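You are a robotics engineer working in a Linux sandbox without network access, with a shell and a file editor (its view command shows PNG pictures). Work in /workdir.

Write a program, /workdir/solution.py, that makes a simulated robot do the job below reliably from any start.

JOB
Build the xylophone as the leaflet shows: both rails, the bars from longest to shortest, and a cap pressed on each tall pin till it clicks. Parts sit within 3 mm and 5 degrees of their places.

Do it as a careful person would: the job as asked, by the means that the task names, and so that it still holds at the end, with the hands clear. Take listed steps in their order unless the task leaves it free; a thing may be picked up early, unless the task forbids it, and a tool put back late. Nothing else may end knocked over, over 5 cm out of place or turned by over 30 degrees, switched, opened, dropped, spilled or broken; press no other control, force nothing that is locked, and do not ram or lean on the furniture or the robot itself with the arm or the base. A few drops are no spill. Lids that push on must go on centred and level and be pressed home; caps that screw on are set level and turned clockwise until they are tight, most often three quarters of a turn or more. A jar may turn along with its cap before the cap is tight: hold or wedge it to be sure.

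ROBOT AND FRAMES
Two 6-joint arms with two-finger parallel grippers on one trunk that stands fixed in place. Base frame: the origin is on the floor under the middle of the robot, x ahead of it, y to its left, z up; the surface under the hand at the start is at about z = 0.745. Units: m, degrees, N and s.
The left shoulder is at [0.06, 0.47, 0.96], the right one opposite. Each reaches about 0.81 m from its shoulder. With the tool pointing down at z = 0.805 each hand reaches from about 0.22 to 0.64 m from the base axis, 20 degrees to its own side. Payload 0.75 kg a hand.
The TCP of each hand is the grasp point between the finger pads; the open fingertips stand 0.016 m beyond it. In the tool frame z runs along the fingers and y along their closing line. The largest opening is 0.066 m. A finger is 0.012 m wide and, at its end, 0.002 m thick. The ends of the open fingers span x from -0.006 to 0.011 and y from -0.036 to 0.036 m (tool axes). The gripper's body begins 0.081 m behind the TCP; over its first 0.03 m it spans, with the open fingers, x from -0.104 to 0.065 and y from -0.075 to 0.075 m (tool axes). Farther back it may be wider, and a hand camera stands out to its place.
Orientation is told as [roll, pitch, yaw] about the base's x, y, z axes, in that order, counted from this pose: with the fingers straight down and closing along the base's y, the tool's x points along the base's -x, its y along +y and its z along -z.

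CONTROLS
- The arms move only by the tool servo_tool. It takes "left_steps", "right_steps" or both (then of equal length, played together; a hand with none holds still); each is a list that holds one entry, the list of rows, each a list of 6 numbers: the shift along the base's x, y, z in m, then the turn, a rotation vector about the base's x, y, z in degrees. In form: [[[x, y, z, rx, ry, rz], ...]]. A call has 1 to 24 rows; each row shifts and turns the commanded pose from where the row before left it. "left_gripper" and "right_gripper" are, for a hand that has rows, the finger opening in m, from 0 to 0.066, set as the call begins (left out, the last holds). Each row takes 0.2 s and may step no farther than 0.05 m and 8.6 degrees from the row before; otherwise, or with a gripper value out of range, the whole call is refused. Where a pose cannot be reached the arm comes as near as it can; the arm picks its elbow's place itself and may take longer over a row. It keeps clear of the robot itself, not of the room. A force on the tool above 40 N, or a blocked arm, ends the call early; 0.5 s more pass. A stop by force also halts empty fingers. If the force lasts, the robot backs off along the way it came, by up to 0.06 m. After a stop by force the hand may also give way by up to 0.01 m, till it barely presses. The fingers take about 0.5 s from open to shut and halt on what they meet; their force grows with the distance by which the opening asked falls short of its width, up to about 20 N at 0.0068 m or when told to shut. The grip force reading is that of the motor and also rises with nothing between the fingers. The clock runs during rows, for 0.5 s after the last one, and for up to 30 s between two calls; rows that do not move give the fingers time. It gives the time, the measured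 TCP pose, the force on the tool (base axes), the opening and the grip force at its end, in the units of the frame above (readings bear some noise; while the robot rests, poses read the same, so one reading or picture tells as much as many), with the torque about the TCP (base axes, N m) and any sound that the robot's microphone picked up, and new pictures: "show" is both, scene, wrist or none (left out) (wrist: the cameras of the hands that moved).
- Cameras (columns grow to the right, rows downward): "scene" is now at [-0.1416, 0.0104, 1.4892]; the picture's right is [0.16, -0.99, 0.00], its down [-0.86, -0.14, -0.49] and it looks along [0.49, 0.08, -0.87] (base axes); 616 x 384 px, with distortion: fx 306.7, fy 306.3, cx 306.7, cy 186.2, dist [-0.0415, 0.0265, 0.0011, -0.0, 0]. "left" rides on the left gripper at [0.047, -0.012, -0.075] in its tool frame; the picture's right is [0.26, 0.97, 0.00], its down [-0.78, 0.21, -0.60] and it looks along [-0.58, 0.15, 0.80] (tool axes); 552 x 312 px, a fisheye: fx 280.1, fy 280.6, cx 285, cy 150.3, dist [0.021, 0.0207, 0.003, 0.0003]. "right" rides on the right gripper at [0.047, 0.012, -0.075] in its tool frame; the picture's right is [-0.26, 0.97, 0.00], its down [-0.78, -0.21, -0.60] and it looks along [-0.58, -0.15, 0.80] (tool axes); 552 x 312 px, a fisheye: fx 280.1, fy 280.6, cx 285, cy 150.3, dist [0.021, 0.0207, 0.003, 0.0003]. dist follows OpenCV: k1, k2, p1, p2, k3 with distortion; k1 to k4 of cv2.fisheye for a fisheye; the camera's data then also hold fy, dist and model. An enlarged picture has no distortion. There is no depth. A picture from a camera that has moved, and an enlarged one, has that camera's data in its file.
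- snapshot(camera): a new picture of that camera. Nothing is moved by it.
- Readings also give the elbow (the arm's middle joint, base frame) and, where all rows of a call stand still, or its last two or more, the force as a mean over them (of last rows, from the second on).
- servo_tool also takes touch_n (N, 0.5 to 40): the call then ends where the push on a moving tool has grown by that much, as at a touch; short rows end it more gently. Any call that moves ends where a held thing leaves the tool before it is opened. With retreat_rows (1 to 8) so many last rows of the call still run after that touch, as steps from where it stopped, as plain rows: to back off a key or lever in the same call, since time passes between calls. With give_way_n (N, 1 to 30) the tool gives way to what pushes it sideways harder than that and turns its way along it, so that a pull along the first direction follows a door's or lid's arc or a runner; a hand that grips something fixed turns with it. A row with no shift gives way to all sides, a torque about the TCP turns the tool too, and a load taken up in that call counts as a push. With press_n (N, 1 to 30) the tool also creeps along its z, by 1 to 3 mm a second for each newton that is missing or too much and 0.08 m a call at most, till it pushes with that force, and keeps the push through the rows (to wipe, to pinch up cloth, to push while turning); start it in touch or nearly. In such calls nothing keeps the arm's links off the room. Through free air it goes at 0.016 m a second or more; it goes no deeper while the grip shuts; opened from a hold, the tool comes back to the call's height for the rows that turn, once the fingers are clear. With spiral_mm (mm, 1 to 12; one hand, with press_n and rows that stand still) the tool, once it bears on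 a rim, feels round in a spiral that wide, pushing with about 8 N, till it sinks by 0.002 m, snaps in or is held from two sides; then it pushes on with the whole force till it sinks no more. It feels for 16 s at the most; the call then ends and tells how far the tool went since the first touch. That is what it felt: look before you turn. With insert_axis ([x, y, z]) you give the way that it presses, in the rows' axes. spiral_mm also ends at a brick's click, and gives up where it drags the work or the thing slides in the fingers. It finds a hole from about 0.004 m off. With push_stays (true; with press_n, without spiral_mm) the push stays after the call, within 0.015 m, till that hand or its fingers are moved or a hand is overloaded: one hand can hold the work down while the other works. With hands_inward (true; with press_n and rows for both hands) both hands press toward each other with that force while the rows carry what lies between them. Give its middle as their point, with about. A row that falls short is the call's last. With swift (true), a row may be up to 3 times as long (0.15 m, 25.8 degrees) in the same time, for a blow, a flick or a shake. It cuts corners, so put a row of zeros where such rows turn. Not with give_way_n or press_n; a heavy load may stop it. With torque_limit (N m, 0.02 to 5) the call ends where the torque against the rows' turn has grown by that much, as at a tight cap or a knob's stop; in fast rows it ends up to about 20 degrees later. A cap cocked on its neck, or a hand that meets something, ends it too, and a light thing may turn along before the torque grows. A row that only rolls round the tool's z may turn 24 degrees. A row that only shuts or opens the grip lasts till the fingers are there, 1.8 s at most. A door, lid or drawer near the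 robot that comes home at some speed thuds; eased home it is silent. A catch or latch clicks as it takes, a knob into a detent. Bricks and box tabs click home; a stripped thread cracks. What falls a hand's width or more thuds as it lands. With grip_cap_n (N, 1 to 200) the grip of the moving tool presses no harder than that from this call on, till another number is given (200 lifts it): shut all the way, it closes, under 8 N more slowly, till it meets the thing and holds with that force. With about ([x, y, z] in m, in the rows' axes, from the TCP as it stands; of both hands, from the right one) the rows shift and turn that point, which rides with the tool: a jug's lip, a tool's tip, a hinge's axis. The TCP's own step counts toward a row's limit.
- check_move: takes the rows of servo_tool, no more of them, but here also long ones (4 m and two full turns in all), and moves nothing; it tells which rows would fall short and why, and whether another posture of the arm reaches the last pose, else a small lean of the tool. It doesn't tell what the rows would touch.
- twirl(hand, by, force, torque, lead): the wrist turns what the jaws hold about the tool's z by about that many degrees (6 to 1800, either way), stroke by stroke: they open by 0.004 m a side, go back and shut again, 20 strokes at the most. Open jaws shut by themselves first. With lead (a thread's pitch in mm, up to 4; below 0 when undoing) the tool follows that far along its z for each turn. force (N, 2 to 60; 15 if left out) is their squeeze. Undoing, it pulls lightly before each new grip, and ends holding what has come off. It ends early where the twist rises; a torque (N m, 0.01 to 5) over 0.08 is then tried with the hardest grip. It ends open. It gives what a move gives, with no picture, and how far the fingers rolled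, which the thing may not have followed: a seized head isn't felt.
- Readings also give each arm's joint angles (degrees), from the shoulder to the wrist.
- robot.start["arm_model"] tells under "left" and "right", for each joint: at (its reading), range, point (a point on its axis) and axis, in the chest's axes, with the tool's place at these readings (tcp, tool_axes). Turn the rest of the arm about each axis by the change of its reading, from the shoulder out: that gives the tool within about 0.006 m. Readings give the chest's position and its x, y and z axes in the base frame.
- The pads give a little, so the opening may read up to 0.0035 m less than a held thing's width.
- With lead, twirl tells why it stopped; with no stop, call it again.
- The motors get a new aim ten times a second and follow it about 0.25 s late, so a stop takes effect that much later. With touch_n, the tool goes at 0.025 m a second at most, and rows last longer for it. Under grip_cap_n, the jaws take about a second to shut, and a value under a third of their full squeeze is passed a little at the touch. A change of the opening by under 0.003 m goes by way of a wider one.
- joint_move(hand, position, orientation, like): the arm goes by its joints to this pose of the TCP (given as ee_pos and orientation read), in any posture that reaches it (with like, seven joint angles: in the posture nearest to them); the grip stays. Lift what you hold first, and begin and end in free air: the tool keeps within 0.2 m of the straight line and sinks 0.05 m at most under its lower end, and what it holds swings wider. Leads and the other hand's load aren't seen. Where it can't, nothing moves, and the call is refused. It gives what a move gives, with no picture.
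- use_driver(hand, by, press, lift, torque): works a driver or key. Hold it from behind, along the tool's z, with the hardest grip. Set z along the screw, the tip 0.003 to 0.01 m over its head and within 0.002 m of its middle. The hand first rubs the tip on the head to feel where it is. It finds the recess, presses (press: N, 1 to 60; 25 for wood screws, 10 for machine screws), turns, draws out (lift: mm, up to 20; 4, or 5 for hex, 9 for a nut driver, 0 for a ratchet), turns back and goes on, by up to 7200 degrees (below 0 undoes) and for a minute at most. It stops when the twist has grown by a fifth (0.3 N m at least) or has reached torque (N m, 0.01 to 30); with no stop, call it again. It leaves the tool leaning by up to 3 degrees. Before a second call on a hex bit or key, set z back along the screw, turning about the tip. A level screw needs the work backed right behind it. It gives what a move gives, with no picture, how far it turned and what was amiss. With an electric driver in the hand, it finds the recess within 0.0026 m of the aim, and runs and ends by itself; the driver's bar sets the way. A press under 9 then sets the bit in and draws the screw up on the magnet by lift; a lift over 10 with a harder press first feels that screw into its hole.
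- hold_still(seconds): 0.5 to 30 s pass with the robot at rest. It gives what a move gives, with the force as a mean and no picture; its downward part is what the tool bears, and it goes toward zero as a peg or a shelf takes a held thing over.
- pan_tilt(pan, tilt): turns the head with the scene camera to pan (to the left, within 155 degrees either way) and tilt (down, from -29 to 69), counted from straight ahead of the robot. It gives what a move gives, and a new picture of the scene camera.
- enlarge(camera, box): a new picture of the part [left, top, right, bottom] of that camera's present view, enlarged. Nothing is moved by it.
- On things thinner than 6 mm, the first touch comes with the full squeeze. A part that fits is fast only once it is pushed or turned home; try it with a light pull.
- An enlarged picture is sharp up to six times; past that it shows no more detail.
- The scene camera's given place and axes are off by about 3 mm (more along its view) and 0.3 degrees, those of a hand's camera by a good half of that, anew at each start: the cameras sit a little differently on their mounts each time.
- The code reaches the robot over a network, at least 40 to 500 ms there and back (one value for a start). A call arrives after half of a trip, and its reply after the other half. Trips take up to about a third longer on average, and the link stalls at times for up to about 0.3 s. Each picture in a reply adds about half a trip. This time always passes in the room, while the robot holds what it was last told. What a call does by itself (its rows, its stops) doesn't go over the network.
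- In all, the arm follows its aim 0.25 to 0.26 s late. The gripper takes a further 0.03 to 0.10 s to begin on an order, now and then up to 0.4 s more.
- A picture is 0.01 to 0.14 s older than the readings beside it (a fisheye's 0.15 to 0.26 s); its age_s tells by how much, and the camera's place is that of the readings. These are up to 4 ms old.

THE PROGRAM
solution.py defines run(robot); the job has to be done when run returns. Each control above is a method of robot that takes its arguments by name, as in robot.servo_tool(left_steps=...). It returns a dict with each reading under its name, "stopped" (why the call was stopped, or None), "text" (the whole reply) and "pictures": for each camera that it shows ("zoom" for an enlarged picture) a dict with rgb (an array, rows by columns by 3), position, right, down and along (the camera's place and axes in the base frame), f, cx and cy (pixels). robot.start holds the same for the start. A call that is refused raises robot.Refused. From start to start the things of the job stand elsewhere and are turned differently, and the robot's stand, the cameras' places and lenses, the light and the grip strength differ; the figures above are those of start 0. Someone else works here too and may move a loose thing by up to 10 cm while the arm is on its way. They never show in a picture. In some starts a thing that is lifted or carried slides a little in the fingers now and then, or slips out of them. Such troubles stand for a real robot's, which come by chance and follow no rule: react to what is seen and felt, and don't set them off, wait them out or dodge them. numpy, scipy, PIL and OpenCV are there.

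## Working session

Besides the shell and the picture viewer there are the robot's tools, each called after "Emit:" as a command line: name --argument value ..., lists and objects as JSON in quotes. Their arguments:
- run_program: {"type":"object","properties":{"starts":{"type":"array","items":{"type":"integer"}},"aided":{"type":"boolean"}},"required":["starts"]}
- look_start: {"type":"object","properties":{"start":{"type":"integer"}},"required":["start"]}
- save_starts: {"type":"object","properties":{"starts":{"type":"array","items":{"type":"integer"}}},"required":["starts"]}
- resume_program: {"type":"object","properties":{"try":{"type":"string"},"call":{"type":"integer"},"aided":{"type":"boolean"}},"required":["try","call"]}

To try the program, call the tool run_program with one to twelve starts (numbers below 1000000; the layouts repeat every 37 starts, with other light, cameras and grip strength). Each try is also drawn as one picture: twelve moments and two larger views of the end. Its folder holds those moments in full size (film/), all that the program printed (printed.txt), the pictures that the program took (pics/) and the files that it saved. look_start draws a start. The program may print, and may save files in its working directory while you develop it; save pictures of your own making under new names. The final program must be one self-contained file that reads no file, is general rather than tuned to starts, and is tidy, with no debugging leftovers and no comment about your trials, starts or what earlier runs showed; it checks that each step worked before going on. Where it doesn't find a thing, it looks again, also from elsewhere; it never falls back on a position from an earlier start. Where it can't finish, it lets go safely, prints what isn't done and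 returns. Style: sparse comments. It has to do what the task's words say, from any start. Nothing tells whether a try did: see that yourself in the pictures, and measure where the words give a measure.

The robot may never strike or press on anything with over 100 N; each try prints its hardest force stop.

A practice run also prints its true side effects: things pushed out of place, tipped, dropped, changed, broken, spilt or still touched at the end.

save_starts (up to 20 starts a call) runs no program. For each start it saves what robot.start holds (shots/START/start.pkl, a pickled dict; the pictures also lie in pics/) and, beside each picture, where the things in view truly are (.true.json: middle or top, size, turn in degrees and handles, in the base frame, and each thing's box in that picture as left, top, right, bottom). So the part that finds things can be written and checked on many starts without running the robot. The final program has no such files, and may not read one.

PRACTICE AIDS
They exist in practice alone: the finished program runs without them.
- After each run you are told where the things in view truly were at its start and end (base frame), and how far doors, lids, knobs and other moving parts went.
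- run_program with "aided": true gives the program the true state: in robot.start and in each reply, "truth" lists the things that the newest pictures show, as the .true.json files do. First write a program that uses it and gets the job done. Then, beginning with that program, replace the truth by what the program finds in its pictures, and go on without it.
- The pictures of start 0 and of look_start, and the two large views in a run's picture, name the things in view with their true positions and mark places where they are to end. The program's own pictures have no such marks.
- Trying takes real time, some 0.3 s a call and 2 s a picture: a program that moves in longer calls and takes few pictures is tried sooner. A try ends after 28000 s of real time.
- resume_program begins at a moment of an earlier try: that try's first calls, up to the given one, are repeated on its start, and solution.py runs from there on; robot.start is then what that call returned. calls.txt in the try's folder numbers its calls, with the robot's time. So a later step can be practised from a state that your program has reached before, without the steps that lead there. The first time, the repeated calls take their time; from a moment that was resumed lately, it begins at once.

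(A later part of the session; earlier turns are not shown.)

```bash
cd /workdir; cat src/e_world* src/f_survey*
```

```text
# ---------------------------------------------------------------- the table and what is on it

TABLE, MAT = 0.745, 0.756
CELL, CORNER, CELLS = 2 * MM, np.array([-0.1, -0.9]), (550, 900)
DOWN = np.diag([-1.0, 1.0, -1.0])
HALF_TURN = pose(R=rot(EZ * np.pi))


class Part:
    """A piece of the kit: T is where it lies, on is its pose on the base once it is fitted."""

    def __init__(self, kind, name, shapes, size, T=None):
        self.kind, self.name, self.shapes, self.size = kind, name, shapes, np.array(size)
        self.T, self.on = T, None
        cuts = np.linspace(-0.5, 0.5, int(size[0] / 0.02) + 2) * size[0]
        self.solids = [block((a + b) / 2, 0, 0, size[2], b - a, size[1]) for a, b in zip(cuts, cuts[1:])]
        self.body = block(0, 0, 0, min(size[2], RAIL_H), size[0], size[1], 9)
        if kind in ("base", "cap"):
            self.solids = [V for _, V in shapes]
        self.solids += [V[::4] for colour, V in shapes if colour == "brass"]
        self.points = np.vstack(self.solids)

    def tilt(self):
        return np.arccos(np.clip(self.T[2, 2], -1, 1))

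    def middle(self):
        return apply(self.T, EZ * self.size[2] / 2)


def new_cap(T):
    return Part("cap", "a cap", cap_shapes(), (2 * CAP_R, 2 * CAP_R, CAP_H), T)


def cells(P):
    return np.clip(np.round((P[..., :2] - CORNER) / CELL).astype(int), 0, np.array(CELLS) - 1)


def disc(radius):
    k = 2 * int(round(radius / CELL)) + 1
    return cv2.getStructuringElement(cv2.MORPH_ELLIPSE, (k, k))


def raise_to(z, V):
    at = cells(V)
    low, high = at.min(0), at.max(0) + 1
    patch = z[low[0]:high[0], low[1]:high[1]]
    mask = cv2.fillConvexPoly(np.zeros(patch.shape, np.uint8), cv2.convexHull((at - low)[:, ::-1].astype(np.int32)), 1)
    np.maximum(patch, mask * V[:, 2].max(), out=patch, casting="unsafe")


def bare_floor():
    """Heights of the table and of the robot's own deck and feet."""
    z = np.full(CELLS, TABLE, np.float32)
    raise_to(z, block(0, 0, 0.83, 0.832, 0.37, 1.7))
    for y in (-0.47, 0.47):
        raise_to(z, ring(0.06, y, 0.93, 0.1))
    return z


class Ground:
    """A map of heights that tells how far points are above everything near them."""

    def __init__(self, floor, parts):
        self.z = floor.copy()
        for part in parts:
            for V in part.solids:
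                raise_to(self.z, apply(part.T, V))
        self.grown = {}

    def height(self, P, near):
        k = int(round(near / CELL))
        if k not in self.grown:
            self.grown[k] = cv2.dilate(self.z, disc(near))
        at = cells(P)
        return self.grown[k][at[..., 0], at[..., 1]]

    def room(self, P, near):
        return (P[..., 2] - self.height(P, near)).min(-1)


def lean_rotation(azimuth, lean):
    """The tool with its camera toward azimuth and its fingers leaning that way."""
    return rot(EZ * (azimuth + np.pi)) @ rot(EY * lean) @ DOWN


def sweep(arm, goal, pull):
    """Poses from the hand's to goal, round the shoulder, turning the way that the wrist allows."""
    ends = []
    for T in (arm.tool(), goal):
        w = T[:3, 3] - HAND * T[:3, 2] - arm.shoulder
        M = T[:3, :3] @ DOWN
        twist = np.arctan2(M[1, 0] - M[0, 1], M[0, 0] + M[1, 1])
        roll = arm.joints(T)[5]
        ends.append(np.r_[np.hypot(w[0], w[1]), heading(w), wrap(twist - heading(w) + roll) - roll, T[2, 3],
                          rotvec(rot(-EZ * twist) @ M)])
    a, b = ends
    d = b - a
    n = int(max(np.hypot(d[0], 0.6 * d[1]) / 0.012, abs(d[3]) / 0.012, (abs(d[1] + d[2]) + np.linalg.norm(d[4:])) / (3 * DEG))) + 1
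    out = []
    for t in np.linspace(0, 1, n + 1):
        radius, bearing, spin, z, *tilt = a + t * d
        R = rot(EZ * (bearing + spin)) @ rot(tilt) @ DOWN
        radius -= pull * np.sin(np.pi * t)
        p = arm.shoulder + radius * np.array([np.cos(bearing), np.sin(bearing), 0]) + HAND * R[:, 2]
        out.append(pose([p[0], p[1], z], R))
    return out


def route(arm, goal, ground):
    """Joint waypoints to goal: up as far as needed, across and down. None if there is no clear way."""
    points = np.vstack([BODY, finger_points(arm.gap)] + ([apply(arm.held, arm.part.points)] if arm.part else []))
    margin = 0.016 if arm.part else 0.022
    best = None
    for pull in (0, 0.04, -0.05, 0.09, -0.1, 0.15):
        across = sweep(arm, goal, pull)
        need = np.array([margin - ground.room(apply(T, points), 0.012) for T in across])
        z = np.array([T[2, 3] for T in across])
        rise = np.maximum(z, np.maximum.accumulate((z + need)[::-1])[::-1]) - z
        fall = np.maximum(z, np.maximum.accumulate(z + need)) - z
        lift = np.maximum(np.minimum(rise, fall), 0)
        lift = np.max([np.maximum(lift[k] - 0.006 * np.abs(np.arange(len(z)) - k).clip(3) + 0.018, 0) * (lift[k] > 0)
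                       for k in range(len(z))], 0)
        path = [shifted(across[0], EZ * h) for h in np.arange(0, lift[0], 0.006)]
        path += [shifted(T, EZ * h) for T, h in zip(across, lift)]
        path += [shifted(goal, EZ * h) for h in np.arange(0, lift[-1], 0.006)[::-1]]
        qs = arm.joints(np.array(path))
        low, high = np.minimum(LOW, qs[[0, -1]].min(0) - DEG), np.maximum(HIGH, qs[[0, -1]].max(0) + DEG / 2)
        cost = lift.max() + 0.2 * abs(pull)
        if np.all((qs > low) & (qs < high)) and np.abs(np.diff(qs, axis=0)).max() < 20 * DEG and (best is None or cost < best[0]):
            best = (cost, qs)
            if cost < 0.07:
                break
    if best is None:
        return None
    qs, pace = best[1], 2.4 if arm.part else 3.0
    last = len(qs) - 1
    marks = np.unique(np.clip(np.r_[np.arange(1, last - 1.5, pace), last - 1.5, last - 0.4, last], 0, last))
    return [qs[int(m)] + (m - int(m)) * (qs[min(int(m) + 1, last)] - qs[int(m)]) for m in marks]


# ---------------------------------------------------------------- finding the parts

RIM = 3.5 * MM
SHARP = 1400.0
SHEET = np.array([-1200, -350]), (2400, 750)


def stitch(tiles):
    corner, size = SHEET
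    sheet = np.zeros((size[1], size[0], 3), np.uint8)
    for tile in tiles:
        k = SHARP / tile["f"]
        M = np.c_[k * np.eye(2), -k * np.array([tile["cx"], tile["cy"]]) - corner]
        cv2.warpAffine(np.ascontiguousarray(tile["rgb"][..., :3]), M, size, sheet, cv2.INTER_LINEAR, cv2.BORDER_TRANSPARENT)
    return View({**tiles[-1], "rgb": sheet, "f": SHARP, "cx": -corner[0], "cy": -corner[1]})


def panorama(robot, tilt):
    """One sharp picture of the whole table, pieced together from enlarged ones of the head camera."""
    pic = robot.pan_tilt(pan=0, tilt=tilt)["pictures"]["scene"]
    size, tiles = np.array(pic["rgb"].shape[1::-1]), []
    for v in (-160, 205):
        for u in (-885, -295, 295, 885):
            d = np.array([u, v]) / SHARP
            middle = np.array([pic["cx"], pic["cy"]]) + pic["f"] * d * np.polyval([*pic["dist"][1::-1], 1], d @ d)
            box = np.clip(middle + np.array([[-0.5], [0.5]]) * size * pic["f"] / SHARP, 0, size)
            tiles.append(robot.enlarge(camera="scene", box=[int(round(b)) for b in box.ravel()])["pictures"]["zoom"])
    return stitch(tiles)


def opened(mask, radius):
    return cv2.morphologyEx(mask.astype(np.uint8), cv2.MORPH_OPEN, disc(radius))


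def blobs(mask, least):
    """The places of the cells of each connected patch larger than least (m2), the largest first."""
    count, labels, stats, _ = cv2.connectedComponentsWithStats(mask.astype(np.uint8))
    order = sorted(range(1, count), key=lambda k: -stats[k, 4])
    return [np.argwhere(labels == k) * CELL + CORNER for k in order if stats[k, 4] * CELL ** 2 > least]


def rectangle(P):
    """Middle, heading of the long side, length and width of the smallest rectangle round the points."""
    middle, (a, b), angle = cv2.minAreaRect(P.astype(np.float32))
    return np.array(middle), angle * DEG + (np.pi / 2 if a < b else 0), max(a, b), min(a, b)


def strip(P, width):
    """The strip of that width that holds most points: its middle, heading, length and which points."""
    best = (-1,)
    for yaw in np.arange(180) * DEG:
        v = P @ [-np.sin(yaw), np.cos(yaw)]
        k = int(width / MM)
        counts = np.convolve(np.bincount(((v - v.min()) / MM).astype(int)), np.r_[np.ones(k), -np.ones(4)])
        if counts.max() > best[0]:
            best = (counts.max(), yaw, v, v.min() + (counts.argmax() + 1 - k / 2) * MM)
    _, yaw, v, level = best
    held = np.abs(v - level) < width / 2
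    along, across = np.array([np.cos(yaw), np.sin(yaw)]), np.array([-np.sin(yaw), np.cos(yaw)])
    u = P[np.abs(v - level) < width / 3] @ along if np.any(np.abs(v - level) < width / 3) else P[held] @ along
    return along * (u.min() + u.max()) / 2 + across * v[held].mean(), yaw, np.ptp(u), np.abs(v - level) < 0.8 * width


def resting(part, T, ground):
    """T lowered and tipped till the part lies on the ground."""
    corners = apply(T, part.body) - T[:3, 3]
    P = corners[np.argsort(corners[:, 2])[:len(corners) // 2]]
    P = np.vstack([P, (P[:, None] + P[None]).reshape(-1, 3) / 2])
    middle = P.mean(0)
    heights = ground.height(P + T[:3, 3], 0)
    plane = linprog([1, 0, 0], -np.c_[np.ones(len(P)), (P - middle)[:, :2]], -heights, bounds=[(0, 2), (-0.9, 0.9), (-0.9, 0.9)]).x
    R = rot(np.cross(EZ, unit([-plane[1], -plane[2], 1])))
    return pose([*(T[:2, 3] + middle[:2]), plane[0]]) @ pose(-R @ middle, R @ T[:3, :3])


class Search:
    """Looks for parts in one picture, through maps of it as seen from above."""

    def __init__(self, view):
        self.view = view
        self.taken = view.hidden.copy()

    def above(self, img, z):
        at = np.moveaxis(np.indices(CELLS), 0, -1) * CELL + CORNER
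        uv = self.view.project(np.dstack([at, np.full(CELLS, z)]))
        near = self.view.inside(uv) & (at[..., 0] > 0.2) & (at[..., 0] < 0.8)
        return self.view.sample(img, uv) * near.reshape(CELLS + (1,) * (img.ndim - 2))

    def free(self, mask, z):
        return self.above((mask * (cv2.dilate(self.taken, np.ones((7, 7))) == 0)).astype(np.float32), z) > 0.5

    def take(self, T, shapes):
        for _, V in shapes:
            self.view.paint(self.taken, apply(inv(self.view.T) @ T, V))

    def lay(self, T, shapes, sigma, reach=(14, 9, 5, 3, 2)):
        fit = fit_pose(self.view, inv(self.view.T) @ T, shapes, sigma, reach)
        fit.T = self.view.T @ fit.C
        return fit

    def lifted(self, xy, z, new_z):
        """The point seen at xy on the level z, if it lies on the level new_z instead."""
        return self.view.on_plane(self.view.project(np.r_[xy, z]), new_z)

    def mat(self):
        """The pose and size of the mat's felt."""
        colours = np.dstack(tints(self.above(self.view.img, MAT)))
        (x0, y0), (x1, y1) = cells(np.array([[0.33, -0.35], [0.6, 0.35]]))
        inner = colours[x0:x1, y0:y1].reshape(-1, 3)
        usual = np.median(inner[inner[:, 0] <= np.percentile(inner[:, 0], 40)], 0)
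        mask = opened(np.linalg.norm((colours - usual) / [0.02, 0.028, 0.9], axis=2) < 1, 4 * MM)
        patches = blobs(mask, 0.02)
        if not patches:
            raise Trouble("the mat is not in sight")
        middle, yaw, length, depth = rectangle(patches[0])
        T, size = flat([*middle, MAT], wrap(2 * yaw - np.pi) / 2), np.array([depth, length])
        C = inv(self.view.T) @ T
        X, _, uv, weight, _ = find_edges(self.view, C, outline(self.view, C, felt_shapes(size)), 9)
        seen, sides = apply(inv(T), self.view.on_plane(uv, MAT)), np.outer([-0.5, 0.5], size)
        for (end, axis), side in np.ndenumerate(sides.copy()):
            on = (weight > 0.3) & (np.abs(X[:, axis] - side) < 0.1 * MM)
            sides[end, axis] = np.median(seen[on, axis]) if on.sum() > 8 else side
        return T @ pose([*sides.mean(0), 0]), sides[1] - sides[0]

    def base(self, mat, size, shapes):
        rg, warm, _ = tints(self.above(self.view.img, MAT + BASE_H))
        on_mat = np.zeros(CELLS, np.float32)
        raise_to(on_mat, apply(mat, block(0, 0, 0, 0, *size - 0.015)))
        wood = cv2.morphologyEx(((warm > 0.035) * (on_mat > 0)).astype(np.uint8), cv2.MORPH_CLOSE, disc(4 * MM))
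        fits = []
        for P in blobs(opened(wood, 0.035), 0.02):
            middle, yaw, _, _ = rectangle(P)
            for turn in (-90, 90, -93, 93, -87, 87):
                T = flat([*middle, MAT], yaw + turn * DEG)
                fits.append(self.lay(T, shapes, [0.02, 0.02, 0.02, 0.1 * DEG, 0.1 * DEG, 0.1], (24, 14, 9, 5, 3, 2)))
        return max(fits, key=Fit.worth, default=None)

    def lying(self, part, middle, z, R, ground):
        """Fits a part that was seen about middle on the level z, turned like R, in each way that it may rest there."""
        half = min(part.size[2], RAIL_H) / 2
        at = lambda floor: pose(self.lifted(middle, z, floor + half) - R[:, 2] * half, R)
        under = apply(at(MAT), part.body)
        floors = np.unique(ground.height(np.vstack([under + d for d in ring(0, 0, 0, 0.008, 4)]), 0).round(3))
        starts = [(at(floor), 0) for floor in floors[:4]]
        if len(floors) > 1:
            across = np.cross(EZ, R[:, 0]) * 0.005
            rests = [shifted(resting(part, shifted(at((floors[0] + floors[-1]) / 2), k * across), ground), -k * across) for k in (-2, -1, 0, 1, 2)]
            rests += [turned(at(floors[0] + 0.008), roll * DEG * R[:, 0], at(floors[0] + 0.008 + half)[:3, 3]) for roll in (-35, 35)]
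            starts += [(T, 1) for T in rests if T[2, :3] @ R[2] < 0.999]
        fits = []
        for T, tipped in starts:
            upright = np.abs(R[2, 1:]) > 0.5
            sigma = np.r_[0.01, np.where(upright, (0.5 + 2 * tipped) * MM, 0.01), (1 + 14 * tipped) * DEG, np.where(upright, 0.1, 0.3 * DEG)]
            for reach in ((14, 9, 5), (7, 4, 3, 2)):
                fit = self.lay(T, part.shapes, sigma, reach)
                level = pose(fit.T[:3, 3], rot(EZ * wrap(heading(fit.T[:3, 0]) - heading(R[:, 0]))) @ R)
                rest = resting(part, level, ground)
                T = turned(fit.T, tipped * (rest[2, 0] - fit.T[2, 0]) * np.cross(R[:, 0], EZ), fit.T[:3, 3])
            fit.doubt = abs(rest[2, 3] - fit.T[2, 3]) / 0.05 + abs(rest[2, 0] - fit.T[2, 0]) / 3
            fits.append(fit)
        return max(fits, key=Fit.worth)

    def rails(self, rails, ground):
        rg, warm, lum = tints(self.view.img)
        z = MAT + RAIL_H
        mat = np.median(self.above(lum, MAT)[np.abs(ground.z - MAT) < MM])
        for mask in (rg < -0.11, (warm > 0.27) & (rg < 0.15)):
            P = np.argwhere(self.free(mask, z)) * CELL + CORNER
            for _ in range(3):
                if len(P) < 12 or all(rail.T is not None for rail in rails):
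                    break
                middle, yaw, _, held = strip(P, 0.016)
                P = P[~held]
                fits = []
                for roll in (0, np.pi / 2, -np.pi / 2):
                    R = rot(EZ * yaw) @ rot(EX * roll)
                    centre = self.lifted(middle, z, MAT + 0.009 + 0.011 * R[2, 2]) - 0.011 * R[:, 2]
                    wood = self.view.sample(lum, self.view.project(centre + np.outer(np.arange(-2, 3) * PITCH, R[:, 0]))[None])
                    rail = rails[int(np.median(wood) < mat)]
                    if rail.T is None:
                        fits.append((self.lying(rail, centre[:2], centre[2], R, ground), rail))
                fit, rail = max(fits, key=lambda pair: pair[0].worth(), default=(None, None))
                if fit and fit.good(0.5, 80):
                    rail.T = fit.T
                    self.take(rail.T, rail.shapes)

    def bars(self, bars, ground):
        z, found = MAT + BAR_H / 2, []
        for P in blobs(opened(self.free(tints(self.view.img)[0] > 0.2, z), 4 * MM), 0.001):
            while len(P) * CELL ** 2 > 0.001 and bars:
                middle, yaw, length, held = strip(P, 0.032)
                P = P[~held]
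                near = [bar for bar in bars if abs(bar.size[0] - length) < 0.035]
                fits = {bar: self.lying(bar, middle, z, rot(EZ * yaw), ground) for bar in near}
                if any(fit.good(0.45, 30) for fit in fits.values()):
                    found.append(fits)
        worth = np.array([[fits[bar].worth() if bar in fits else 0 for bar in bars] for fits in found]).reshape(len(found), len(bars))
        for row, column in zip(*linear_sum_assignment(-worth)):
            if worth[row, column] > 0:
                bars[column].T = found[row][bars[column]].T
                self.take(bars[column].T, bars[column].shapes)

    def caps(self, ground, allowed):
        """The middles of the dark lumps that have a cap's size, the plainest first."""
        z = MAT + 0.002
        rg, warm, lum = tints(cv2.blur(self.above(self.view.img, z), (2, 2)))
        core = cv2.dilate(lum, disc(4 * MM))
        steps = np.round(ring(0, 0, 0, 0.016)[:, :2] / CELL).astype(int)
        around = np.sort([np.roll(lum, step, (0, 1)) for step in steps], axis=0)[5]
        plain = (np.abs(cv2.blur(rg, (4, 4))) < 0.06) & (cv2.erode(lum, disc(0.02)) > np.log(13))
        score = (around - core) * plain * allowed * self.free(np.ones(self.taken.shape), z)
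        out = []
        while score.max() > 0.45 and len(out) < 14:
            peak = np.unravel_index(score.argmax(), CELLS)
            near = np.linalg.norm(np.moveaxis(np.indices(CELLS), 0, -1) - peak, axis=2) * CELL
            lump = (near < 0.012) & (lum < (core[peak] + around[peak]) / 2)
            middle = np.argwhere(lump).mean(0) * CELL + CORNER
            floor = max(ground.height(self.lifted(middle, z, level + CAP_R), near) for level, near in ((MAT, 0), (TABLE, 0.004)))
            out.append(self.lifted(middle, z, floor + CAP_R))
            score[near < 0.018] = 0
        return out


class Table:
    """What is known of the kit: where its parts lie and which are fitted."""

    def __init__(self):
        self.base = Part("base", "the base", base_shapes(), (0.147, 0.36, BASE_H))
        self.rails = [Part("rail", f"the {wood} rail", rail_shapes(wood), (RAIL_L, RAIL_W, PAD_TOP)) for wood in WOODS]
        self.bars = [Part("bar", f"bar {i + 1}", bar_shapes(i), (BAR_L[i], BAR_W, BAR_H)) for i in range(8)]
        self.seats = dict(zip(self.rails + self.bars, [*map(rail_place, WOODS), *map(bar_place, range(8))]))
        self.caps, self.ghosts = [], []
        self.floor = bare_floor()
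        self.mat = self.mat_size = self.allowed = None
        self.head_error = np.zeros(3)

    def parts(self):
        return [part for part in [self.base] + self.rails + self.bars + self.caps if part.T is not None]

    def loose(self):
        return [part for part in self.parts()[1:] if part.on is None]

    def ground(self, *without):
        return Ground(self.floor, [part for part in self.parts() if part not in without])

    def to_come(self):
        """Stand-ins for the rails and bars that are still to be fitted, in their seats."""
        return [Part(part.kind, part.name, part.shapes, part.size, self.base.T @ seat)
                for part, seat in self.seats.items() if part.on is None]

    def free_pins(self):
        taken = [cap.on[:3, 3] for cap in self.caps if cap.on is not None]
        return [T for T in map(cap_place, range(8)) if all(np.linalg.norm(T[:3, 3] - p) > 0.01 for p in taken)]

    def seats_for(self, part):
        """A part's seat; for a cap, the free pin at its own end of the row."""
        if part.kind != "cap":
            return [self.seats[part]]
        return [self.free_pins()[0 if part.T[1, 3] > 0 else -1]]

    def move_base(self, T):
        self.base.T = flat([*T[:2, 3], MAT], heading(T[:3, 0]))
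        for part in self.rails + self.bars + self.caps:
            if part.on is not None:
                part.T = self.base.T @ part.on

    def assembly(self, bars="red"):
        """The shapes of the base and of what is fitted to it, the lowest first."""
        out = base_shapes([wood for wood, rail in zip(WOODS, self.rails) if rail.on is None])
        for rail in self.rails:
            out += [] if rail.on is None else moved(rail.on, rail.shapes)
        for i, bar in enumerate(self.bars):
            if bar.on is not None:
                out += [(bars, apply(bar.on, bar.shapes[0][1])), ("brass", apply(cap_place(i), pin_tip()))]
        for cap in self.caps:
            out += [] if cap.on is None else moved(cap.on, cap.shapes)
        return out

    def scenery(self, but=None):
        loose = [shape for part in self.loose() if part is not but for shape in moved(part.T, part.shapes)]
        return moved(self.mat, felt_shapes(self.mat_size)) + moved(self.base.T, self.assembly()) + loose

    def first_look(self, view):
        """Finds the mat, and the head camera's error in height from the size of the base."""
        search = Search(view)
        fit = search.base(*search.mat(), self.assembly())
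        if not (fit and fit.good(0.5, 60)):
            raise Trouble("the base is not in sight")
        self.head_error = view.T[:3, 2] * (MAT - fit.T[2, 3]) / view.T[2, 2]
        view.T = shifted(view.told, self.head_error)
        self.mat, self.mat_size = search.mat()
        depth, length = self.mat_size + 2 * RIM
        raise_to(self.floor, apply(self.mat, block(0, 0, 0, 0, depth, length)))
        # The leaflet leans back behind the mat.
        for h in np.arange(0.01, 0.3, 0.01):
            raise_to(self.floor, apply(self.mat, block(depth / 2 + 0.24 + h / 2, 0, 0, 0, 0.4, 0.52)) + EZ * (h - MAT + TABLE))
        self.allowed = np.zeros(CELLS, np.float32)
        raise_to(self.allowed, apply(self.mat, block(0.02, 0, 0, 0, depth + 0.17, length + 0.44)))
        self.allowed = (self.allowed > 0) & (self.floor < TABLE + 0.035)

    def look(self, view, whole=True):
        """Finds the parts in a picture. In one of the whole table, what is not where it was is looked for anew."""
        search = Search(view)
        if whole:
            known = self.base.T is not None
            fit = search.lay(self.base.T, self.assembly(), [0.005, 0.005, MM, 0.1 * DEG, 0.1 * DEG, DEG]) if known else None
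            if not (fit and fit.good(0.6, 60)):
                fit = search.base(self.mat, self.mat_size, self.assembly())
            if not (fit and fit.good(0.5, 60)):
                raise Trouble("the base is not in sight")
            self.move_base(fit.T)
        search.take(self.base.T, self.assembly())
        for part in self.loose():
            if whole and (part.kind == "cap" or not search.lay(part.T, part.shapes, [2 * MM] * 3 + [DEG] * 3, (5, 3, 2)).good(0.72)):
                part.T = None
            else:
                search.take(part.T, part.shapes)
        search.rails(self.rails, self.ground())
        search.bars([bar for bar in self.bars if bar.T is None], self.ground(*self.bars))
        self.caps = [cap for cap in self.caps if cap.T is not None]
        for middle in search.caps(self.ground(), self.allowed):
            if all(np.linalg.norm(middle - ghost) > 0.012 for ghost in self.ghosts):
                self.caps.append(new_cap(pose(middle - EZ * CAP_H / 2)))
```

```bash
cd /workdir; cat src/g_plan*; cat src/z_debug*
```

```text
# ---------------------------------------------------------------- choosing grips

HOVER = 0.035
NEVER = 1e3
# Tool poses in the part's axes before and after the fingers have squared it up, its width, and the room it needs.
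GRIP = np.dtype([("open", float, (4, 4)), ("shut", float, (4, 4)), ("width", float), ("span", float), ("cost", float), ("fits", bool)])


class Move:
    """One carry: the arm, its grip on the part, and the part's poses before and after."""

    def __init__(self, arm, part, grip, gap, start, end, cost):
        self.arm, self.part, self.grip, self.gap = arm, part, grip, gap
        self.start, self.end, self.cost = start, end, cost
        self.seat = self.settled = None
        self.skewed = False


def grip_at(point, azimuth, lean, back=0.0):
    R = lean_rotation(azimuth, lean)
    return pose(point - R @ (PAD + EZ * back), R)


def view_cost(lean):
    """Leaning by about 30 degrees puts the hand's camera right over the fingertips."""
    return np.abs(lean - 30 * DEG) / (12 * DEG) + 2 * (lean < 0)


def grips(part, skewed):
    """The ways to hold a part; skewed ones serve only to fetch it from an awkward place."""
    out = []
    if part.kind == "cap":
        ways = [(lean, 0) for lean in np.r_[-42:45:3, 51:310:3]] + list(product(range(-42, 45, 7), (-2.5, 2.5)))
        for lean, aside in ways:
            G = grip_at(np.array([aside * MM, 0, CAP_H / 2]), 0, lean * DEG, (3.2 if lean < 45 else 2.2) * MM)
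            cost = view_cost(lean * DEG) * (lean < 45) + abs(aside)
            out.append((G, G, 2 * CAP_R, 2 * CAP_R + 0.004 * skewed, cost, lean < 45 and not aside))
    elif part.kind == "rail" and part.tilt() > 50 * DEG:
        z = max(part.points[:, 2].max() - 0.009, 0.0275)
        for u, lean in product(PIN_U[3:5], np.r_[50:70:4, -66:-46:4] * DEG):
            G = grip_at(np.array([u, 0, z]), np.pi / 2, lean)
            out.append((G, G, 4.5 * MM, 4.5 * MM, 0, False))
    else:
        rail, width = part.kind == "rail", part.size[1]
        spots = np.arange(-0.156, 0.16, 0.013) if rail else np.linspace(-1, 1, 11) * (part.size[0] / 2 - 0.012 - 0.008 * skewed)
        leans = [-35, 10, 28, 34, 39] if skewed else [-35, -20, 0, 10, 18, 25, 30, 34, 38, 41]
        skews = product((0, -12, 12, -24, 24, -34, 34), (0, -8, 8)) if skewed else [(0, 0)]
        for (twist, roll), u, lean, extra in product(skews, spots, np.array(leans) * DEG, (0, 2.5 * MM, 4.5 * MM)):
            tip = np.array([u, 0, 2.5 * MM + extra])
            G = grip_at(tip + EZ * 4.8 * MM * (np.cos(lean) + abs(np.sin(lean))), 0, lean)
            fits = not skewed and (not rail or 0.085 < abs(u) < 0.12)
            lever = abs(u) / 0.03 if not rail else max(abs(u) - 0.1, 0) / 0.02
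            span = (width + 0.022 * abs(np.sin(twist * DEG))) / np.cos(twist * DEG)
            cost = view_cost(lean) + lever + extra / 0.002 + abs(twist) / 4 + abs(roll) / 3
            out.append((turned(turned(G, EZ * twist * DEG, tip), EX * roll * DEG, tip), G, width, span, cost, fits))
    return np.array(out, GRIP)


def gripped(arm):
    """Where the held part is, by the joints' readings."""
    return arm.tool() @ arm.held


def approach(T):
    """The way up from a grip at T that keeps between the fingers."""
    return unit(EZ - T[2, 1] * T[:3, 1])


class Planner:
    """Finds the next carry for a part: to its seat if one grip serves there and here, else to a better spot."""

    def __init__(self, table, arms, part, skewed=False, later=False):
        self.table, self.arms, self.part = table, arms, part
        self.others = table.ground(part)
        self.finished = Ground(self.others.z, table.to_come())
        self.others = self.finished if later else self.others
        self.grips = grips(part, skewed)
        self.turns = np.array([flat([0, 0, 0], a) for a in np.arange(0, 360, 10 if part.kind == "cap" else 180) * DEG])
        self.here = self.picks(part.T, self.grips, Ground(self.others.z, [part]))

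    def rate(self, arm, T, grips, state, ground):
        """For each grip, with the part at T: the cost, the part's pose among its equal ones, and the opening."""
        equal = T @ self.turns
        poses = equal[:, None] @ grips[state]
        cost = np.zeros(poses.shape[:2])
        for lift in (0, HOVER):
            q = arm.joints(shifted(poses, EZ * lift))
            slack = np.minimum(q - LOW, HIGH - q) - SPARE
            cost += (ramp(slack, 7 * DEG, 0) ** 2).sum(-1) * 1.5 + NEVER * (slack.min(-1) < 0)
        if self.part.kind == "cap":
            cost += NEVER * (np.abs(poses[..., 2, 1]) > 0.1) + (poses[..., 2, 0] < 0) * 0.5
        good = (cost < NEVER) & (poses[..., 2, 2] < -0.6)
        gaps = np.broadcast_to(grips["span" if state == "open" else "width"], cost.shape) + 0.005
        fingers = finger_points(0)
        apart = np.sign(fingers[:, 1:2].reshape(2, -1).mean(1)).repeat(len(fingers) // 2)[:, None] * EY / 2
        body = ground.room(spread(poses[good], BODY), 0.006)
        bare, tight, roomy, wide = (self.others.room(spread(poses[good], fingers + apart * (gaps[good] + extra)[:, None, None]), near) > 0.5 * MM
                                    for extra, near in ((0, 0), (0, 0.002), (0, 0.004), (0.007, 0.002)))
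        cost[good] += NEVER * ((body < 0.003) | ~bare) + 3 * ramp(body, 0.012, 0.003) + 7 * ~tight + 1.5 * ~roomy + 1.5 * ~wide
        cost[~good] = NEVER
        gaps[good] += 0.007 * wide
        best, each = cost.argmin(0), np.arange(len(grips))
        return cost[best, each], equal[best], gaps[best, each]

    def picks(self, T, grips, ground):
        """For each arm the cheapest grips on the part at T, with their costs, poses and openings."""
        out = {}
        for arm in self.arms:
            cost, starts, gaps = self.rate(arm, T, grips, "open", ground)
            cost = cost + grips["cost"]
            keep = [k for k in np.argsort(cost)[:150] if cost[k] < NEVER]
            if keep:
                out[arm] = grips[keep], cost[keep], starts[keep], gaps[keep]
        return out

    def carry(self, T, picks, fit):
        """The cheapest move that leaves the part at T."""
        moves = []
        for arm, (grips, cost, starts, gaps) in picks.items():
            there, ends, _ = self.rate(arm, T, grips, "shut", self.others)
            total = cost + there + NEVER * (fit & ~grips["fits"])
            k = total.argmin()
            moves.append(Move(arm, self.part, grips[k], gaps[k], starts[k], ends[k], total[k]))
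        return min((move for move in moves if move.cost < NEVER), key=lambda move: move.cost, default=None)

    def to_seat(self, seats, picks):
        moves = []
        for seat in seats:
            move = self.carry(self.table.base.T @ seat, picks, True)
            if move:
                move.seat = inv(self.table.base.T) @ move.end
                moves.append(move)
        return min(moves, key=lambda move: move.cost, default=None)

    def spots(self, R):
        """Free level places for the part turned like R, those in front of the base first."""
        table = self.table
        x, y = np.meshgrid(np.arange(-0.15, 0.151, 0.02), np.arange(-0.36, 0.361, 0.03))
        at = apply(table.mat, np.c_[x.ravel(), y.ravel(), 0 * x.ravel()])
        at = at[np.argsort(np.linalg.norm((at - apply(table.base.T, -0.15 * EX)) * [1, 0.7, 0], axis=1))]
        body = self.part.body @ R.T
        under = at[:, None] + body - body.mean(0)
        high = self.finished.height(under, 0.024 if self.part.kind == "cap" else 0.012).max(1)
        low = self.others.height(at[:, None] + 0.7 * (body - body.mean(0)), 0).min(1)
        level = (high - low < MM) & (np.abs(low - MAT) < MM)
        return [pose(np.r_[p[:2] - body.mean(0)[:2], z - body[:, 2].min() + MM], R) for p, z in zip(at[level], high[level])]

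    def stances(self):
        """Turns in which to let the part go and those that it then falls into, the most wanted first."""
        part = self.part
        if part.kind == "cap":
            wanted = [(0, 0)] if part.tilt() < 45 * DEG else [(20, 0)] if part.tilt() < 135 * DEG else [(110, 90)]
            return [(rot(EZ * yaw) @ rot(EY * a * DEG), rot(EZ * yaw) @ rot(EY * b * DEG))
                    for a, b in wanted for yaw in np.arange(0, 360, 30 if a else 360) * DEG]
        tilts = (-22, 22) if part.kind == "rail" and part.tilt() > 50 * DEG else (0,)
        return [(rot(EZ * yaw) @ rot(EX * a * DEG), rot(EZ * yaw)) for a in tilts for yaw in np.arange(0, 180, 15) * DEG]

    def to_spot(self, seats):
        """A move to a free spot: best one from which the part can be fitted, else one that turns it or brings it in."""
        part, found, middle = self.part, [], apply(self.table.base.T, -0.15 * EX)
        upright = Part(part.kind, part.name, part.shapes, part.size, pose())
        square = grips(upright, False)
        places = [(rank, T, R) for loose, R in self.stances() for rank, T in list(enumerate(self.spots(loose)))[:90:3]]
        for rank, T, R in sorted(places, key=lambda place: place[0]):
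            if not self.here or len(found) > 40 or (rank > 8 and any(move.cost < 50 for move in found)):
                break
            move = self.carry(T, self.here, False)
            if not move:
                continue
            centre = apply(T, EZ * part.size[2] / 2)
            move.settled = pose([*centre[:2] - R[:2, 2] * part.size[2] / 2, self.others.height(centre, 0) - (part.body @ R.T)[:, 2].min()], R)
            after = R[2, 2] > 0.9 and self.to_seat(seats, self.picks(move.settled, square, self.others))
            far, was = (np.linalg.norm((p - middle)[:2]) for p in (centre, part.middle()))
            move.cost += (after.cost if after else 100) + 20 * far
            if after or far < was - 0.05 or R[2, 2] > part.T[2, 2] + 0.05:
                found.append(move)
        return min(found, key=lambda move: move.cost, default=None)


    def least(self):
        return min((cost[0] for _, cost, _, _ in self.here.values()), default=NEVER)

    def to_ground(self, arm):
        """The move that lays down what the arm holds, as level as it can."""
        G, T = inv(arm.held), gripped(arm)
        picks = {arm: (np.array([(G, G, arm.width, arm.width, 0, False)], GRIP), np.zeros(1), [T], [arm.gap])}
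        for R in [loose for loose, _ in self.stances()] + [rot(EZ * yaw * DEG) @ T[:3, :3] for yaw in (0, 45, -45, 90, -90)]:
            for spot in self.spots(R)[:60:4]:
                move = self.carry(spot, picks, False)
                if move:
                    return move
        return None


def plan(table, arms, part, seats, park=False):
    """The next move for a part, to one of the seats unless it is only to be parked."""
    planner = Planner(table, arms, part)
    direct = None if park else planner.to_seat(seats, planner.here)
    if direct and direct.cost < 9:
        return direct
    staged = planner.to_spot(seats)
    if direct and not (staged and staged.cost + 3 < direct.cost):
        return direct
    if staged and (part.kind != "cap" or planner.least() < 7):
        return staged
    if part.kind == "cap" and part.tilt() > 0.1:
        part.T = pose(part.middle() - EZ * CAP_H / 2)
    elif staged:
        return staged
    move = Planner(table, arms, part, skewed=True).to_spot(seats)
    if move:
        move.skewed = True
    return move


def in_the_way(table, arms, part):
    """Whether a loose part lies on the base, or where the finished kit would bar the way to it."""
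    kit, body = Ground(table.floor * 0, [table.base] + table.to_come()), apply(part.T, part.body)
    if kit.height(body, 0.002).any():
        return True
    return kit.height(body, 0.08).any() and Planner(table, arms, part, later=True).least() > max(7, Planner(table, arms, part).least() + 2)


def seat_in_reach(table, arms, part):
    planner = Planner(table, arms, part)
    usual = grips(Part(part.kind, part.name, part.shapes, part.size, pose()), False)
    return bool(planner.picks(table.base.T @ table.seats[part], usual[usual["fits"]], planner.others))


import pickle, time, os, traceback, copy
U = np.r_[[1000] * 3, [1 / DEG] * 3]
LOGF = None; NPIC = [0]; CALLS = [0, 0.0]; RESUME = None; STOP = None; DRAW = True
def fmt(x):
    if isinstance(x, np.ndarray): return '[' + ' '.join('%.1f' % v for v in x.ravel()) + ']'
    if isinstance(x, dict): return ' '.join('%s:%.2f' % (str(k)[:3], v) for k, v in sorted(x.items()))
    return '%.2f' % x if isinstance(x, float) else str(x)
def say(*a):
    if LOGF: LOGF.write(' '.join(map(fmt, a)) + '\n'); LOGF.flush()
def draw(view, tag, *items):
    if not DRAW or not LOGF: return
    im = view.rgb.copy()
    for it, col in zip(items, [(255, 0, 255), (0, 255, 255), (255, 255, 0)]):
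        C = inv(view.T) @ it[0]
        for kind, X, n, w in outline(view, C, it[1], it[2] if len(it) > 2 else (), step=4):
            u = np.round(view.pixels(apply(C, X))).astype(int); im[u[:, 1], u[:, 0]] = col
    NPIC[0] += 1; cv2.putText(im, '%d %s' % (NPIC[0], tag), (3, im.shape[0] - 6), 0, 0.6, (255, 255, 0), 2)
    cv2.imwrite('d%03d.jpg' % NPIC[0], im[..., ::-1], [1, 90]); say('  pic', NPIC[0], tag)
def keep(tag, view, *more):
    more = [dict(eye=m.eye, gap=m.gap, tool=m.tool(), held=m.held) if isinstance(m, Arm) else m for m in more]
    if LOGF: pickle.dump(dict(rgb=view.rgb, f=view.f, c=view.c, T=view.T, hidden=np.packbits(view.hidden > 0), more=more), open('%s%03d.pkl' % (tag, NPIC[0] + 1), 'wb'))
def describe(m):
    G = m.grip['shut']; sk = rotvec(m.grip['open'][:3, :3] @ G[:3, :3].T) / DEG; lean = np.degrees(np.arctan2(G[0, 2], -G[2, 2])); u = apply(G, PAD)
    return '%s from %.3f,%.3f,%.3f t%.0f %s u%.0f z%.0f l%.0f c%.0f gap%.0f call%d t%.0f' % (m.arm.name, *m.start[:3, 3], m.part.tilt() / DEG, 'to seat' if m.seat is not None else 'to %.2f,%.2f,%.0f' % (*m.end[:2, 3], heading(m.end[:, 0]) / DEG), u[0] * 1000, u[2] * 1000, lean, m.cost, m.gap * 1000, *CALLS) + (' skew%.0f,%.0f' % (sk[2], sk[0]) if abs(sk).max() > 1 else '')
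class Counted:
    def __init__(s, robot): s.r = robot; s.start = robot.start; s.Refused = robot.Refused
    def __getattr__(s, name):
        f = getattr(s.r, name)
        def call(*a, **k):
            CALLS[0] += 1; reply = f(*a, **k); CALLS[1] = reply.get('clock', CALLS[1]); return reply
        return call
class Saver(pickle.Pickler):
    def persistent_id(s, o):
        if isinstance(o, Counted): return 'robot'
        if isinstance(o, type) and o.__name__ in ('Job', 'Arm', 'Table', 'Part'): return o.__name__
def checkpoint(job):
    import gzip
    if LOGF:
        with gzip.open('state%04d.gz' % CALLS[0], 'wb', 1) as f: Saver(f).dump(job)
    if STOP and STOP(job): job.park(); raise SystemExit('stop')
def load(path, robot):
    import gzip
    class Loader(pickle.Unpickler):
        def persistent_load(s, k): return robot if k == 'robot' else globals()[k]
    return Loader(gzip.open(path)).load()
real_run = run
def run(robot):
    global LOGF
    LOGF = open('log.txt', 'w'); robot = Counted(robot); t0 = time.time()
    try:
        if RESUME: CALLS[0] = int(RESUME[-7:-3]); load(RESUME, robot).build()
        else: real_run(robot)
    except SystemExit as e: say('EXIT', e); print('exit', e)
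    except Exception: say(traceback.format_exc()); print(traceback.format_exc()[-600:])
    say('END calls', CALLS[0], 'clock', CALLS[1], 'real', time.time() - t0, 'cpu', time.process_time()); LOGF.close()
```

```bash
cd /workdir; sed -n 1,270p src/h_job*
```

```text
# ---------------------------------------------------------------- looking with a hand's camera

def spans(mm, degrees):
    return np.r_[np.broadcast_to(mm, 3) * MM, np.broadcast_to(degrees, 3) * DEG]


def held_cover(arm):
    return [apply(inv(arm.eye) @ arm.held, V) for _, V in arm.part.shapes] if arm.part else []


def orient(table, arm, view, coarse=False):
    """Corrects the arm's readings by how the known things lie in its picture."""
    F = pose(view.on_plane([view.w / 2, view.h * 0.4], MAT))
    shapes, C, cover = moved(inv(F), table.scenery(arm.part)), inv(view.T) @ F, held_cover(arm)
    if coarse:
        C = aim(view, C, shapes, 12 * DEG, np.array([0, -2.5, 2.5, -5, 5]) * DEG, cover)
    fit = fit_pose(view, C, shapes, spans(10, 3.5), (14, 10, 7, 5, 3, 2), cover)
    e = offset(view.T @ fit.C, F) * U  #DBG
    ok = fit.good(0.5, 60) and arm.learn(view, fit, F, spans([1.2, 1.2, 0.3], [0.1, 0.1, 0.4]))
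    say("orient", fit.share, fit.count, e, ok, *([arm.error[:6] / DEG, arm.error[6:] / MM] if coarse else []))  #DBG
    if coarse or not ok: draw(view, "orient", (view.T @ fit.C, shapes, cover))  #DBG
    return ok


def plain(part, fit):
    """Whether the fit shows the marks that make it that part."""
    if part.kind == "rail":
        return fit.kinds.get("green", 0) > 0.55 or fit.good(0.7)
    return fit.good(0.55, 12) and fit.kinds.get("hole", 1) > 0.25


def see_held(arm, view):
    """Finds how the part sits in the fingers, also if it has slid."""
    part = arm.part
    about = apply(inv(arm.held), PAD)
    sigma = spans([2, 2, 0.4], 0.5) if part.kind == "cap" else spans([3, 1, 3], [2, 5, 2])
    fit = locate(view, gripped(arm), part.shapes, about, sigma, 3 * MM)
    if not plain(part, fit):
        slid = [arm.tool() @ turned(shifted(arm.held, shift), EY * tip * DEG, PAD)
                for shift in np.array([[0, 0, 0], [7, 0, 0], [-7, 0, 0], [0, 0, 5]]) * MM for tip in (0, -10, 10, -22, 22)]
        fit = max([fit] + [locate(view, T, part.shapes, about, 2 * sigma, 5 * MM) for T in slid], key=Fit.worth)
        say("  searched for the held part")  #DBG
    say("held", fit.share, fit.count, fit.rms, fit.kinds, offset(gripped(arm) @ pose(about), fit.T @ pose(about)) * U, "gap", arm.gap / MM)  #DBG
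    if not plain(part, fit):
        draw(view, "held?", (fit.T, part.shapes))  #DBG
        raise Trouble(f"{part.name} is not seen in the fingers")
    arm.held = inv(arm.tool()) @ fit.T


def see_base(table, arm, view, B, slack):
    """The base's pose near the hand, given that it is within about slack (mm) of B."""
    about = apply(inv(B), apply(arm.tool(), PAD)) * [1, 1, 0] + EZ * 0.04
    shapes, cover = table.assembly(None), held_cover(arm)
    fit = locate(view, B, shapes, about, spans(slack, [0.25, 0.25, 0.3 * slack]), 1.5 * slack * MM, cover)
    say("base", fit.share, fit.count, fit.rms, fit.kinds, offset(B @ pose(about), fit.T @ pose(about)) * U, "sd", np.sqrt(np.diag(np.linalg.inv(fit.info + np.diag(1 / spans(slack, [0.25, 0.25, 0.3 * slack]) ** 2))))[[0, 1, 2, 5]] * U[[0, 1, 2, 5]])  #DBG
    draw(view, "base", (fit.T, shapes, cover), *([(gripped(arm), arm.part.shapes)] if arm.part else []))  #DBG
    if not fit.good(0.35, 25):
        raise Trouble("the base is not where it was")
    return fit.T


def dark_lump(view, middle):
    """The pixel in the middle of the cap-sized dark patch that lies nearest to that point."""
    uv, k = view.project(middle), 4
    radius = CAP_R * view.f / np.linalg.norm(middle - view.T[:3, 3]) / k
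    lum = cv2.resize(tints(view.img)[2], None, fx=1 / k, fy=1 / k, interpolation=cv2.INTER_AREA)
    free = cv2.resize((view.hidden == 0).astype(np.float32), lum.shape[::-1], interpolation=cv2.INTER_AREA)
    r = np.linalg.norm(np.indices((2 * int(2 * radius) + 1,) * 2) - int(2 * radius), axis=0) / radius
    means = []
    for zone in (r < 0.95, (r > 1.15) & (r < 1.5)):
        kernel = (zone / zone.sum()).astype(np.float32)
        share = cv2.filter2D(free, -1, kernel)
        means.append(np.where(share > 0.5, cv2.filter2D(lum * free, -1, kernel) / (share + 1e-6), np.nan))
    far = np.linalg.norm(np.moveaxis(np.indices(lum.shape), 0, -1)[..., ::-1] - uv / k, axis=2) / radius
    score = np.nan_to_num(means[1] - means[0]) * ramp(far, 7, 1)
    return (np.array(np.unravel_index(score.argmax(), score.shape))[::-1] + 0.5) * k - 0.5


def see_cap(view, cap, T, levels):
    """Fits a cap near T, upright, on its side or upside down, on one of the levels."""
    half = EZ * CAP_H / 2
    middle, fits = view.on_plane(dark_lump(view, apply(T, half)), apply(T, half)[2]), []
    for centre in np.vstack([middle, apply(T, half), middle + ring(0, 0, 0, 4.5 * MM, 6)]):
        for tilt, yaw in [(0, 0), (180, 0)] + [(90, yaw) for yaw in range(0, 360, 30)]:
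            R = rot(EZ * yaw * DEG) @ rot(EY * tilt * DEG)
            fit = locate(view, pose(centre - R @ half, R), cap.shapes, half, spans(8, [12 if tilt == 90 else 0.1, 0.1, 0.1]), 2.5 * MM)
            if tilt != 90:
                face = [view.project(apply(fit.T, half) + half + ring(0, 0, 0, r * MM))[None] for r in (1, 4.5)]
                hole, rim = (np.median(tints(view.sample(view.img, uv))[2]) for uv in face)
                fit.doubt = float((rim - hole > 0.45) != (tilt == 180))
            fits.append(fit)
            if tilt != 90 and fit.worth() > 0.85:
                break
        fit = max(fits, key=Fit.worth)
        if fit.worth() > 0.7:
            break
    seen = apply(fit.T, half)
    level = min(levels, key=lambda z: abs(z + CAP_R - seen[2]))
    if abs(level + CAP_R - seen[2]) < 5.5 * MM:
        fit.T = shifted(fit.T, view.on_plane(view.project(seen), level + CAP_H / 2) - seen)
    say("  cap", np.sort([f.worth() * 100 for f in fits])[::-1][:4], "tilt", np.arccos(fit.T[2, 2].clip(-1, 1)) / DEG, "level", level / MM, (seen[2] - level - CAP_H / 2) / MM)  #DBG
    fit.T = pose(fit.T[:3, 3], swing(T[:3, 2], fit.T[:3, 2]) @ T[:3, :3])
    return fit


def see_loose(table, arm, part, T):
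    """The pose of a loose part that should lie at T under the hand."""
    view = arm.picture("wide" if part.kind == "cap" else "middle")
    orient(table, arm, view)
    middle = EZ * min(part.size[2], RAIL_H) / 2
    if part.kind == "cap":
        view = arm.picture("close")
        keep("cap", view, T, arm)  #DBG
        fit = see_cap(view, part, T, MAT + np.array([TABLE - MAT, 0, BAR_H, BASE_H, BASE_H + PAD_TOP + BAR_H]))
    else:
        fit = locate(view, T, part.shapes, middle, spans([6, 5, 4], [4, 2, 4]), 5 * MM)
        if not (fit.good(0.8) and plain(part, fit)) or part.tilt() > 5 * DEG:
            starts = [nudge(T @ pose(middle), [shift, 0, 0, roll * DEG, 0, 0]) @ pose(-middle)
                      for shift in (0, -0.008, 0.008) for roll in (0, -20, 20, -40, 40)]
            fits = [locate(view, start, part.shapes, middle, spans([8, 8, 4], [12, 4, 6]), 8 * MM) for start in starts]
            fit = max([fit] + fits, key=Fit.worth)
    say("sight", part.name, fit.share, fit.count, fit.rms, fit.kinds, offset(T, fit.T) * U)  #DBG
    draw(view, "sight " + part.name, (fit.T, part.shapes))  #DBG
    if not plain(part, fit):
        if part.kind == "cap":
            table.ghosts.append(part.middle())
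        part.T = None
        raise Trouble(f"{part.name} is not where it was")
    return fit.T


# ---------------------------------------------------------------- setting a part on its pins

class Seating:
    """Threads a held part onto its pins, the first of its holes before the second."""

    def __init__(self, table, move):
        self.table, self.arm, self.part, self.seat = table, move.arm, move.part, move.seat
        self.base = table.base.T
        if self.part.kind == "rail":
            self.holes = np.outer([1, -1], EX) * HOLE_U * np.sign(apply(inv(self.arm.held), PAD)[0])
            self.rises = np.array([1, 1]) * (DOWEL_TOP - BASE_H)
        elif self.part.kind == "bar":
            self.holes = np.outer([-1, 1], EX) * BAR_HOLE[table.bars.index(self.part)] * np.sign(self.seat[0, 0])
            self.rises = np.array([PIN_TOP["walnut"], PIN_TOP["maple"]]) - PAD_TOP
        else:
            self.holes, self.rises = np.zeros((1, 3)), np.array([PIN_TOP["walnut"] - PAD_TOP - BAR_H])

    def place(self):
        return self.base @ self.seat

    def stance(self, first, second=None):
        """The tool's pose with the holes at these heights over their seats."""
        tip = 0 if second is None else (first - second) / (self.holes[1, 0] - self.holes[0, 0])
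        return self.place() @ turned(pose(EZ * first), EY * tip, self.holes[0] + EZ * first) @ inv(self.arm.held)

    def misses(self):
        """Where each hole is from its seat."""
        return apply(inv(self.place()) @ gripped(self.arm), self.holes) - self.holes

    def look(self, lens, slack):
        view = self.arm.picture(lens)
        if self.part.kind != "cap":
            see_held(self.arm, view)
        self.base = see_base(self.table, self.arm, view, self.base, slack)
        say("  misses", self.misses().ravel() / MM)  #DBG

    def hover(self, height, within):
        arm = self.arm
        e = arm.settle(self.stance(height), apply(arm.held, self.holes[:1]), within, tries=4)
        say("  hover", e / MM, self.misses().ravel() / MM)  #DBG

    def thread(self, depth):
        """Lowers the part, stirring under a light load while it hangs above that depth."""
        arm, T = self.arm, self.stance(0)
        arm.line(T, step=3 * MM, loaded=True)
        say("  thread", self.misses().ravel() / MM)  #DBG
        for radius in np.array([0, 1.2, 2, 3]) * MM:
            if self.misses()[0, 2] < depth:
                return True
            path = [shifted(T, d) for d in ring(0, 0, 0, radius, 8 if radius else 1)] + [T]
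            arm.drive([arm.joints(P) for P in path], loaded=True, load=arm.bearing(2.0))
            say("  stir", radius / MM, self.misses().ravel() / MM)  #DBG
        return self.misses()[0, 2] < depth

    def sway(self, reach):
        """Swings the second hole to and fro about the first while tipping it down."""
        arm, high = self.arm, self.misses()[1, 2]
        pivot, length = apply(self.place(), self.holes[0]), 2 * abs(self.holes[0, 0])
        swings = [0, 0.35, 0.7, 1, 0.7, 0.35, 0, -0.35, -0.7, -1, -0.7, -0.35, 0, 0]
        path = [turned(self.stance(0, h), EZ * t * reach / length, pivot)
                for t, h in zip(swings, np.linspace(high - 4 * MM, -2 * MM, len(swings)))]
        arm.drive([arm.joints(P) for P in path], loaded=True)
        say("  sway", reach / MM, self.misses().ravel() / MM)  #DBG

    def back_off(self):
        for extra in np.array([6, 14, 24]) * MM:
            if self.misses()[:, 2].min() < self.rises[0] + 2 * MM:
                self.arm.line(self.stance(self.rises[0] + extra), step=4 * MM, loaded=True)
        self.arm.drive([self.arm.q])

    def two_holes(self):
        top, lens = self.rises[0], "wide" if self.part.kind == "rail" else "middle"
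        for _ in range(4):
            self.hover(top + 4 * MM, 1.2 * MM)
            self.look(lens, 1.5)
            self.hover(top + 2.5 * MM, 0.9 * MM)
            for reach in np.array([2.5, 4, 5.5, 0]) * MM:
                self.thread(2 * MM)
                self.look(lens, 1.5)
                heights = self.misses()[:, 2]
                if heights.max() < 3 * MM:
                    return
                if heights[0] > top - 2.5 * MM:
                    break
                if reach and heights[1] > self.rises[1] - 4 * MM:
                    self.sway(reach)
            self.back_off()
        raise Trouble(f"{self.part.name} does not go onto its pins")

    def check(self):
        """Looks at the part after it has been let go; gives its pose and whether that is its seat."""
        arm, part = self.arm, self.part
        view = arm.picture({"rail": "wide", "bar": "middle", "cap": "close"}[part.kind])
        sigma = spans(3, 0.1 if part.kind == "cap" else 3)
        starts = [self.stance(*heights) @ arm.held for heights in ([0], self.rises[:1] * 0.7, [0, self.rises[-1]], [self.rises[0], 0])[:2 * len(self.holes)]]
        fits = [locate(view, T, part.shapes, self.holes[0], sigma, 4 * MM) for T in starts]
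        fit = max(fits, key=Fit.worth)
        off = np.abs(apply(inv(self.place()) @ fit.T, self.holes) - self.holes)
        say("check", fit.share, fit.count, fit.kinds, off.ravel() / MM)  #DBG
        draw(view, "check", (fit.T, part.shapes))  #DBG
        if not plain(part, fit):
            part.T = None
            raise Trouble(f"{part.name} is not seen in its seat")
        return fit.T, off.max() < 5 * MM

    def beside(self):
        """The tool's pose from which its camera sees the pin past the cap."""
        T = self.stance(self.rises[0] + 5 * MM)
        return shifted(T, 0.014 * unit(T[:3, 0] * [1, 1, 0]))

    def see_pin(self):
        arm, view = self.arm, self.arm.picture("close")
        see_held(arm, view)
        R = (inv(self.base) @ gripped(arm))[:3, :3]
        self.seat = pose(self.seat[:3, 3], swing(R[:, 2], EZ) @ R)
        fit = locate(view, self.place(), [("brass", pin_tip())], 0.005 * EZ, spans([2, 2, 0.1], 0.1), 2 * MM, held_cover(arm))
        say("  pin", fit.share, fit.count, fit.rms, offset(self.place(), fit.T) * U)  #DBG
        draw(view, "pin", (fit.T, [("brass", pin_tip())]), (gripped(arm), self.part.shapes))  #DBG
        keep("pin", view, self.place(), arm)  #DBG
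        if fit.good(0.5, 8):
            self.base = shifted(self.base, fit.T[:3, 3] - self.place()[:3, 3])

    def one_hole(self):
        arm, rise = self.arm, self.rises[0]
        for attempt in range(4):
            self.see_pin()
            self.hover(rise + 3 * MM, 0.9 * MM)
            self.hover(rise + 2 * MM, 0.6 * MM)
            arm.clicked = False
            if self.thread(4 * MM):
                for force in (9, 13, 16, 20, 24, 28):
                    if not arm.clicked:
                        arm.drive([arm.joints(self.stance(0))] * 2, loaded=True, load=arm.bearing(force))
                        say("  press", force, self.misses().ravel() / MM, arm.force)  #DBG
                arm.drive([arm.q] * 2, loaded=True)
            if arm.clicked:
                return
```

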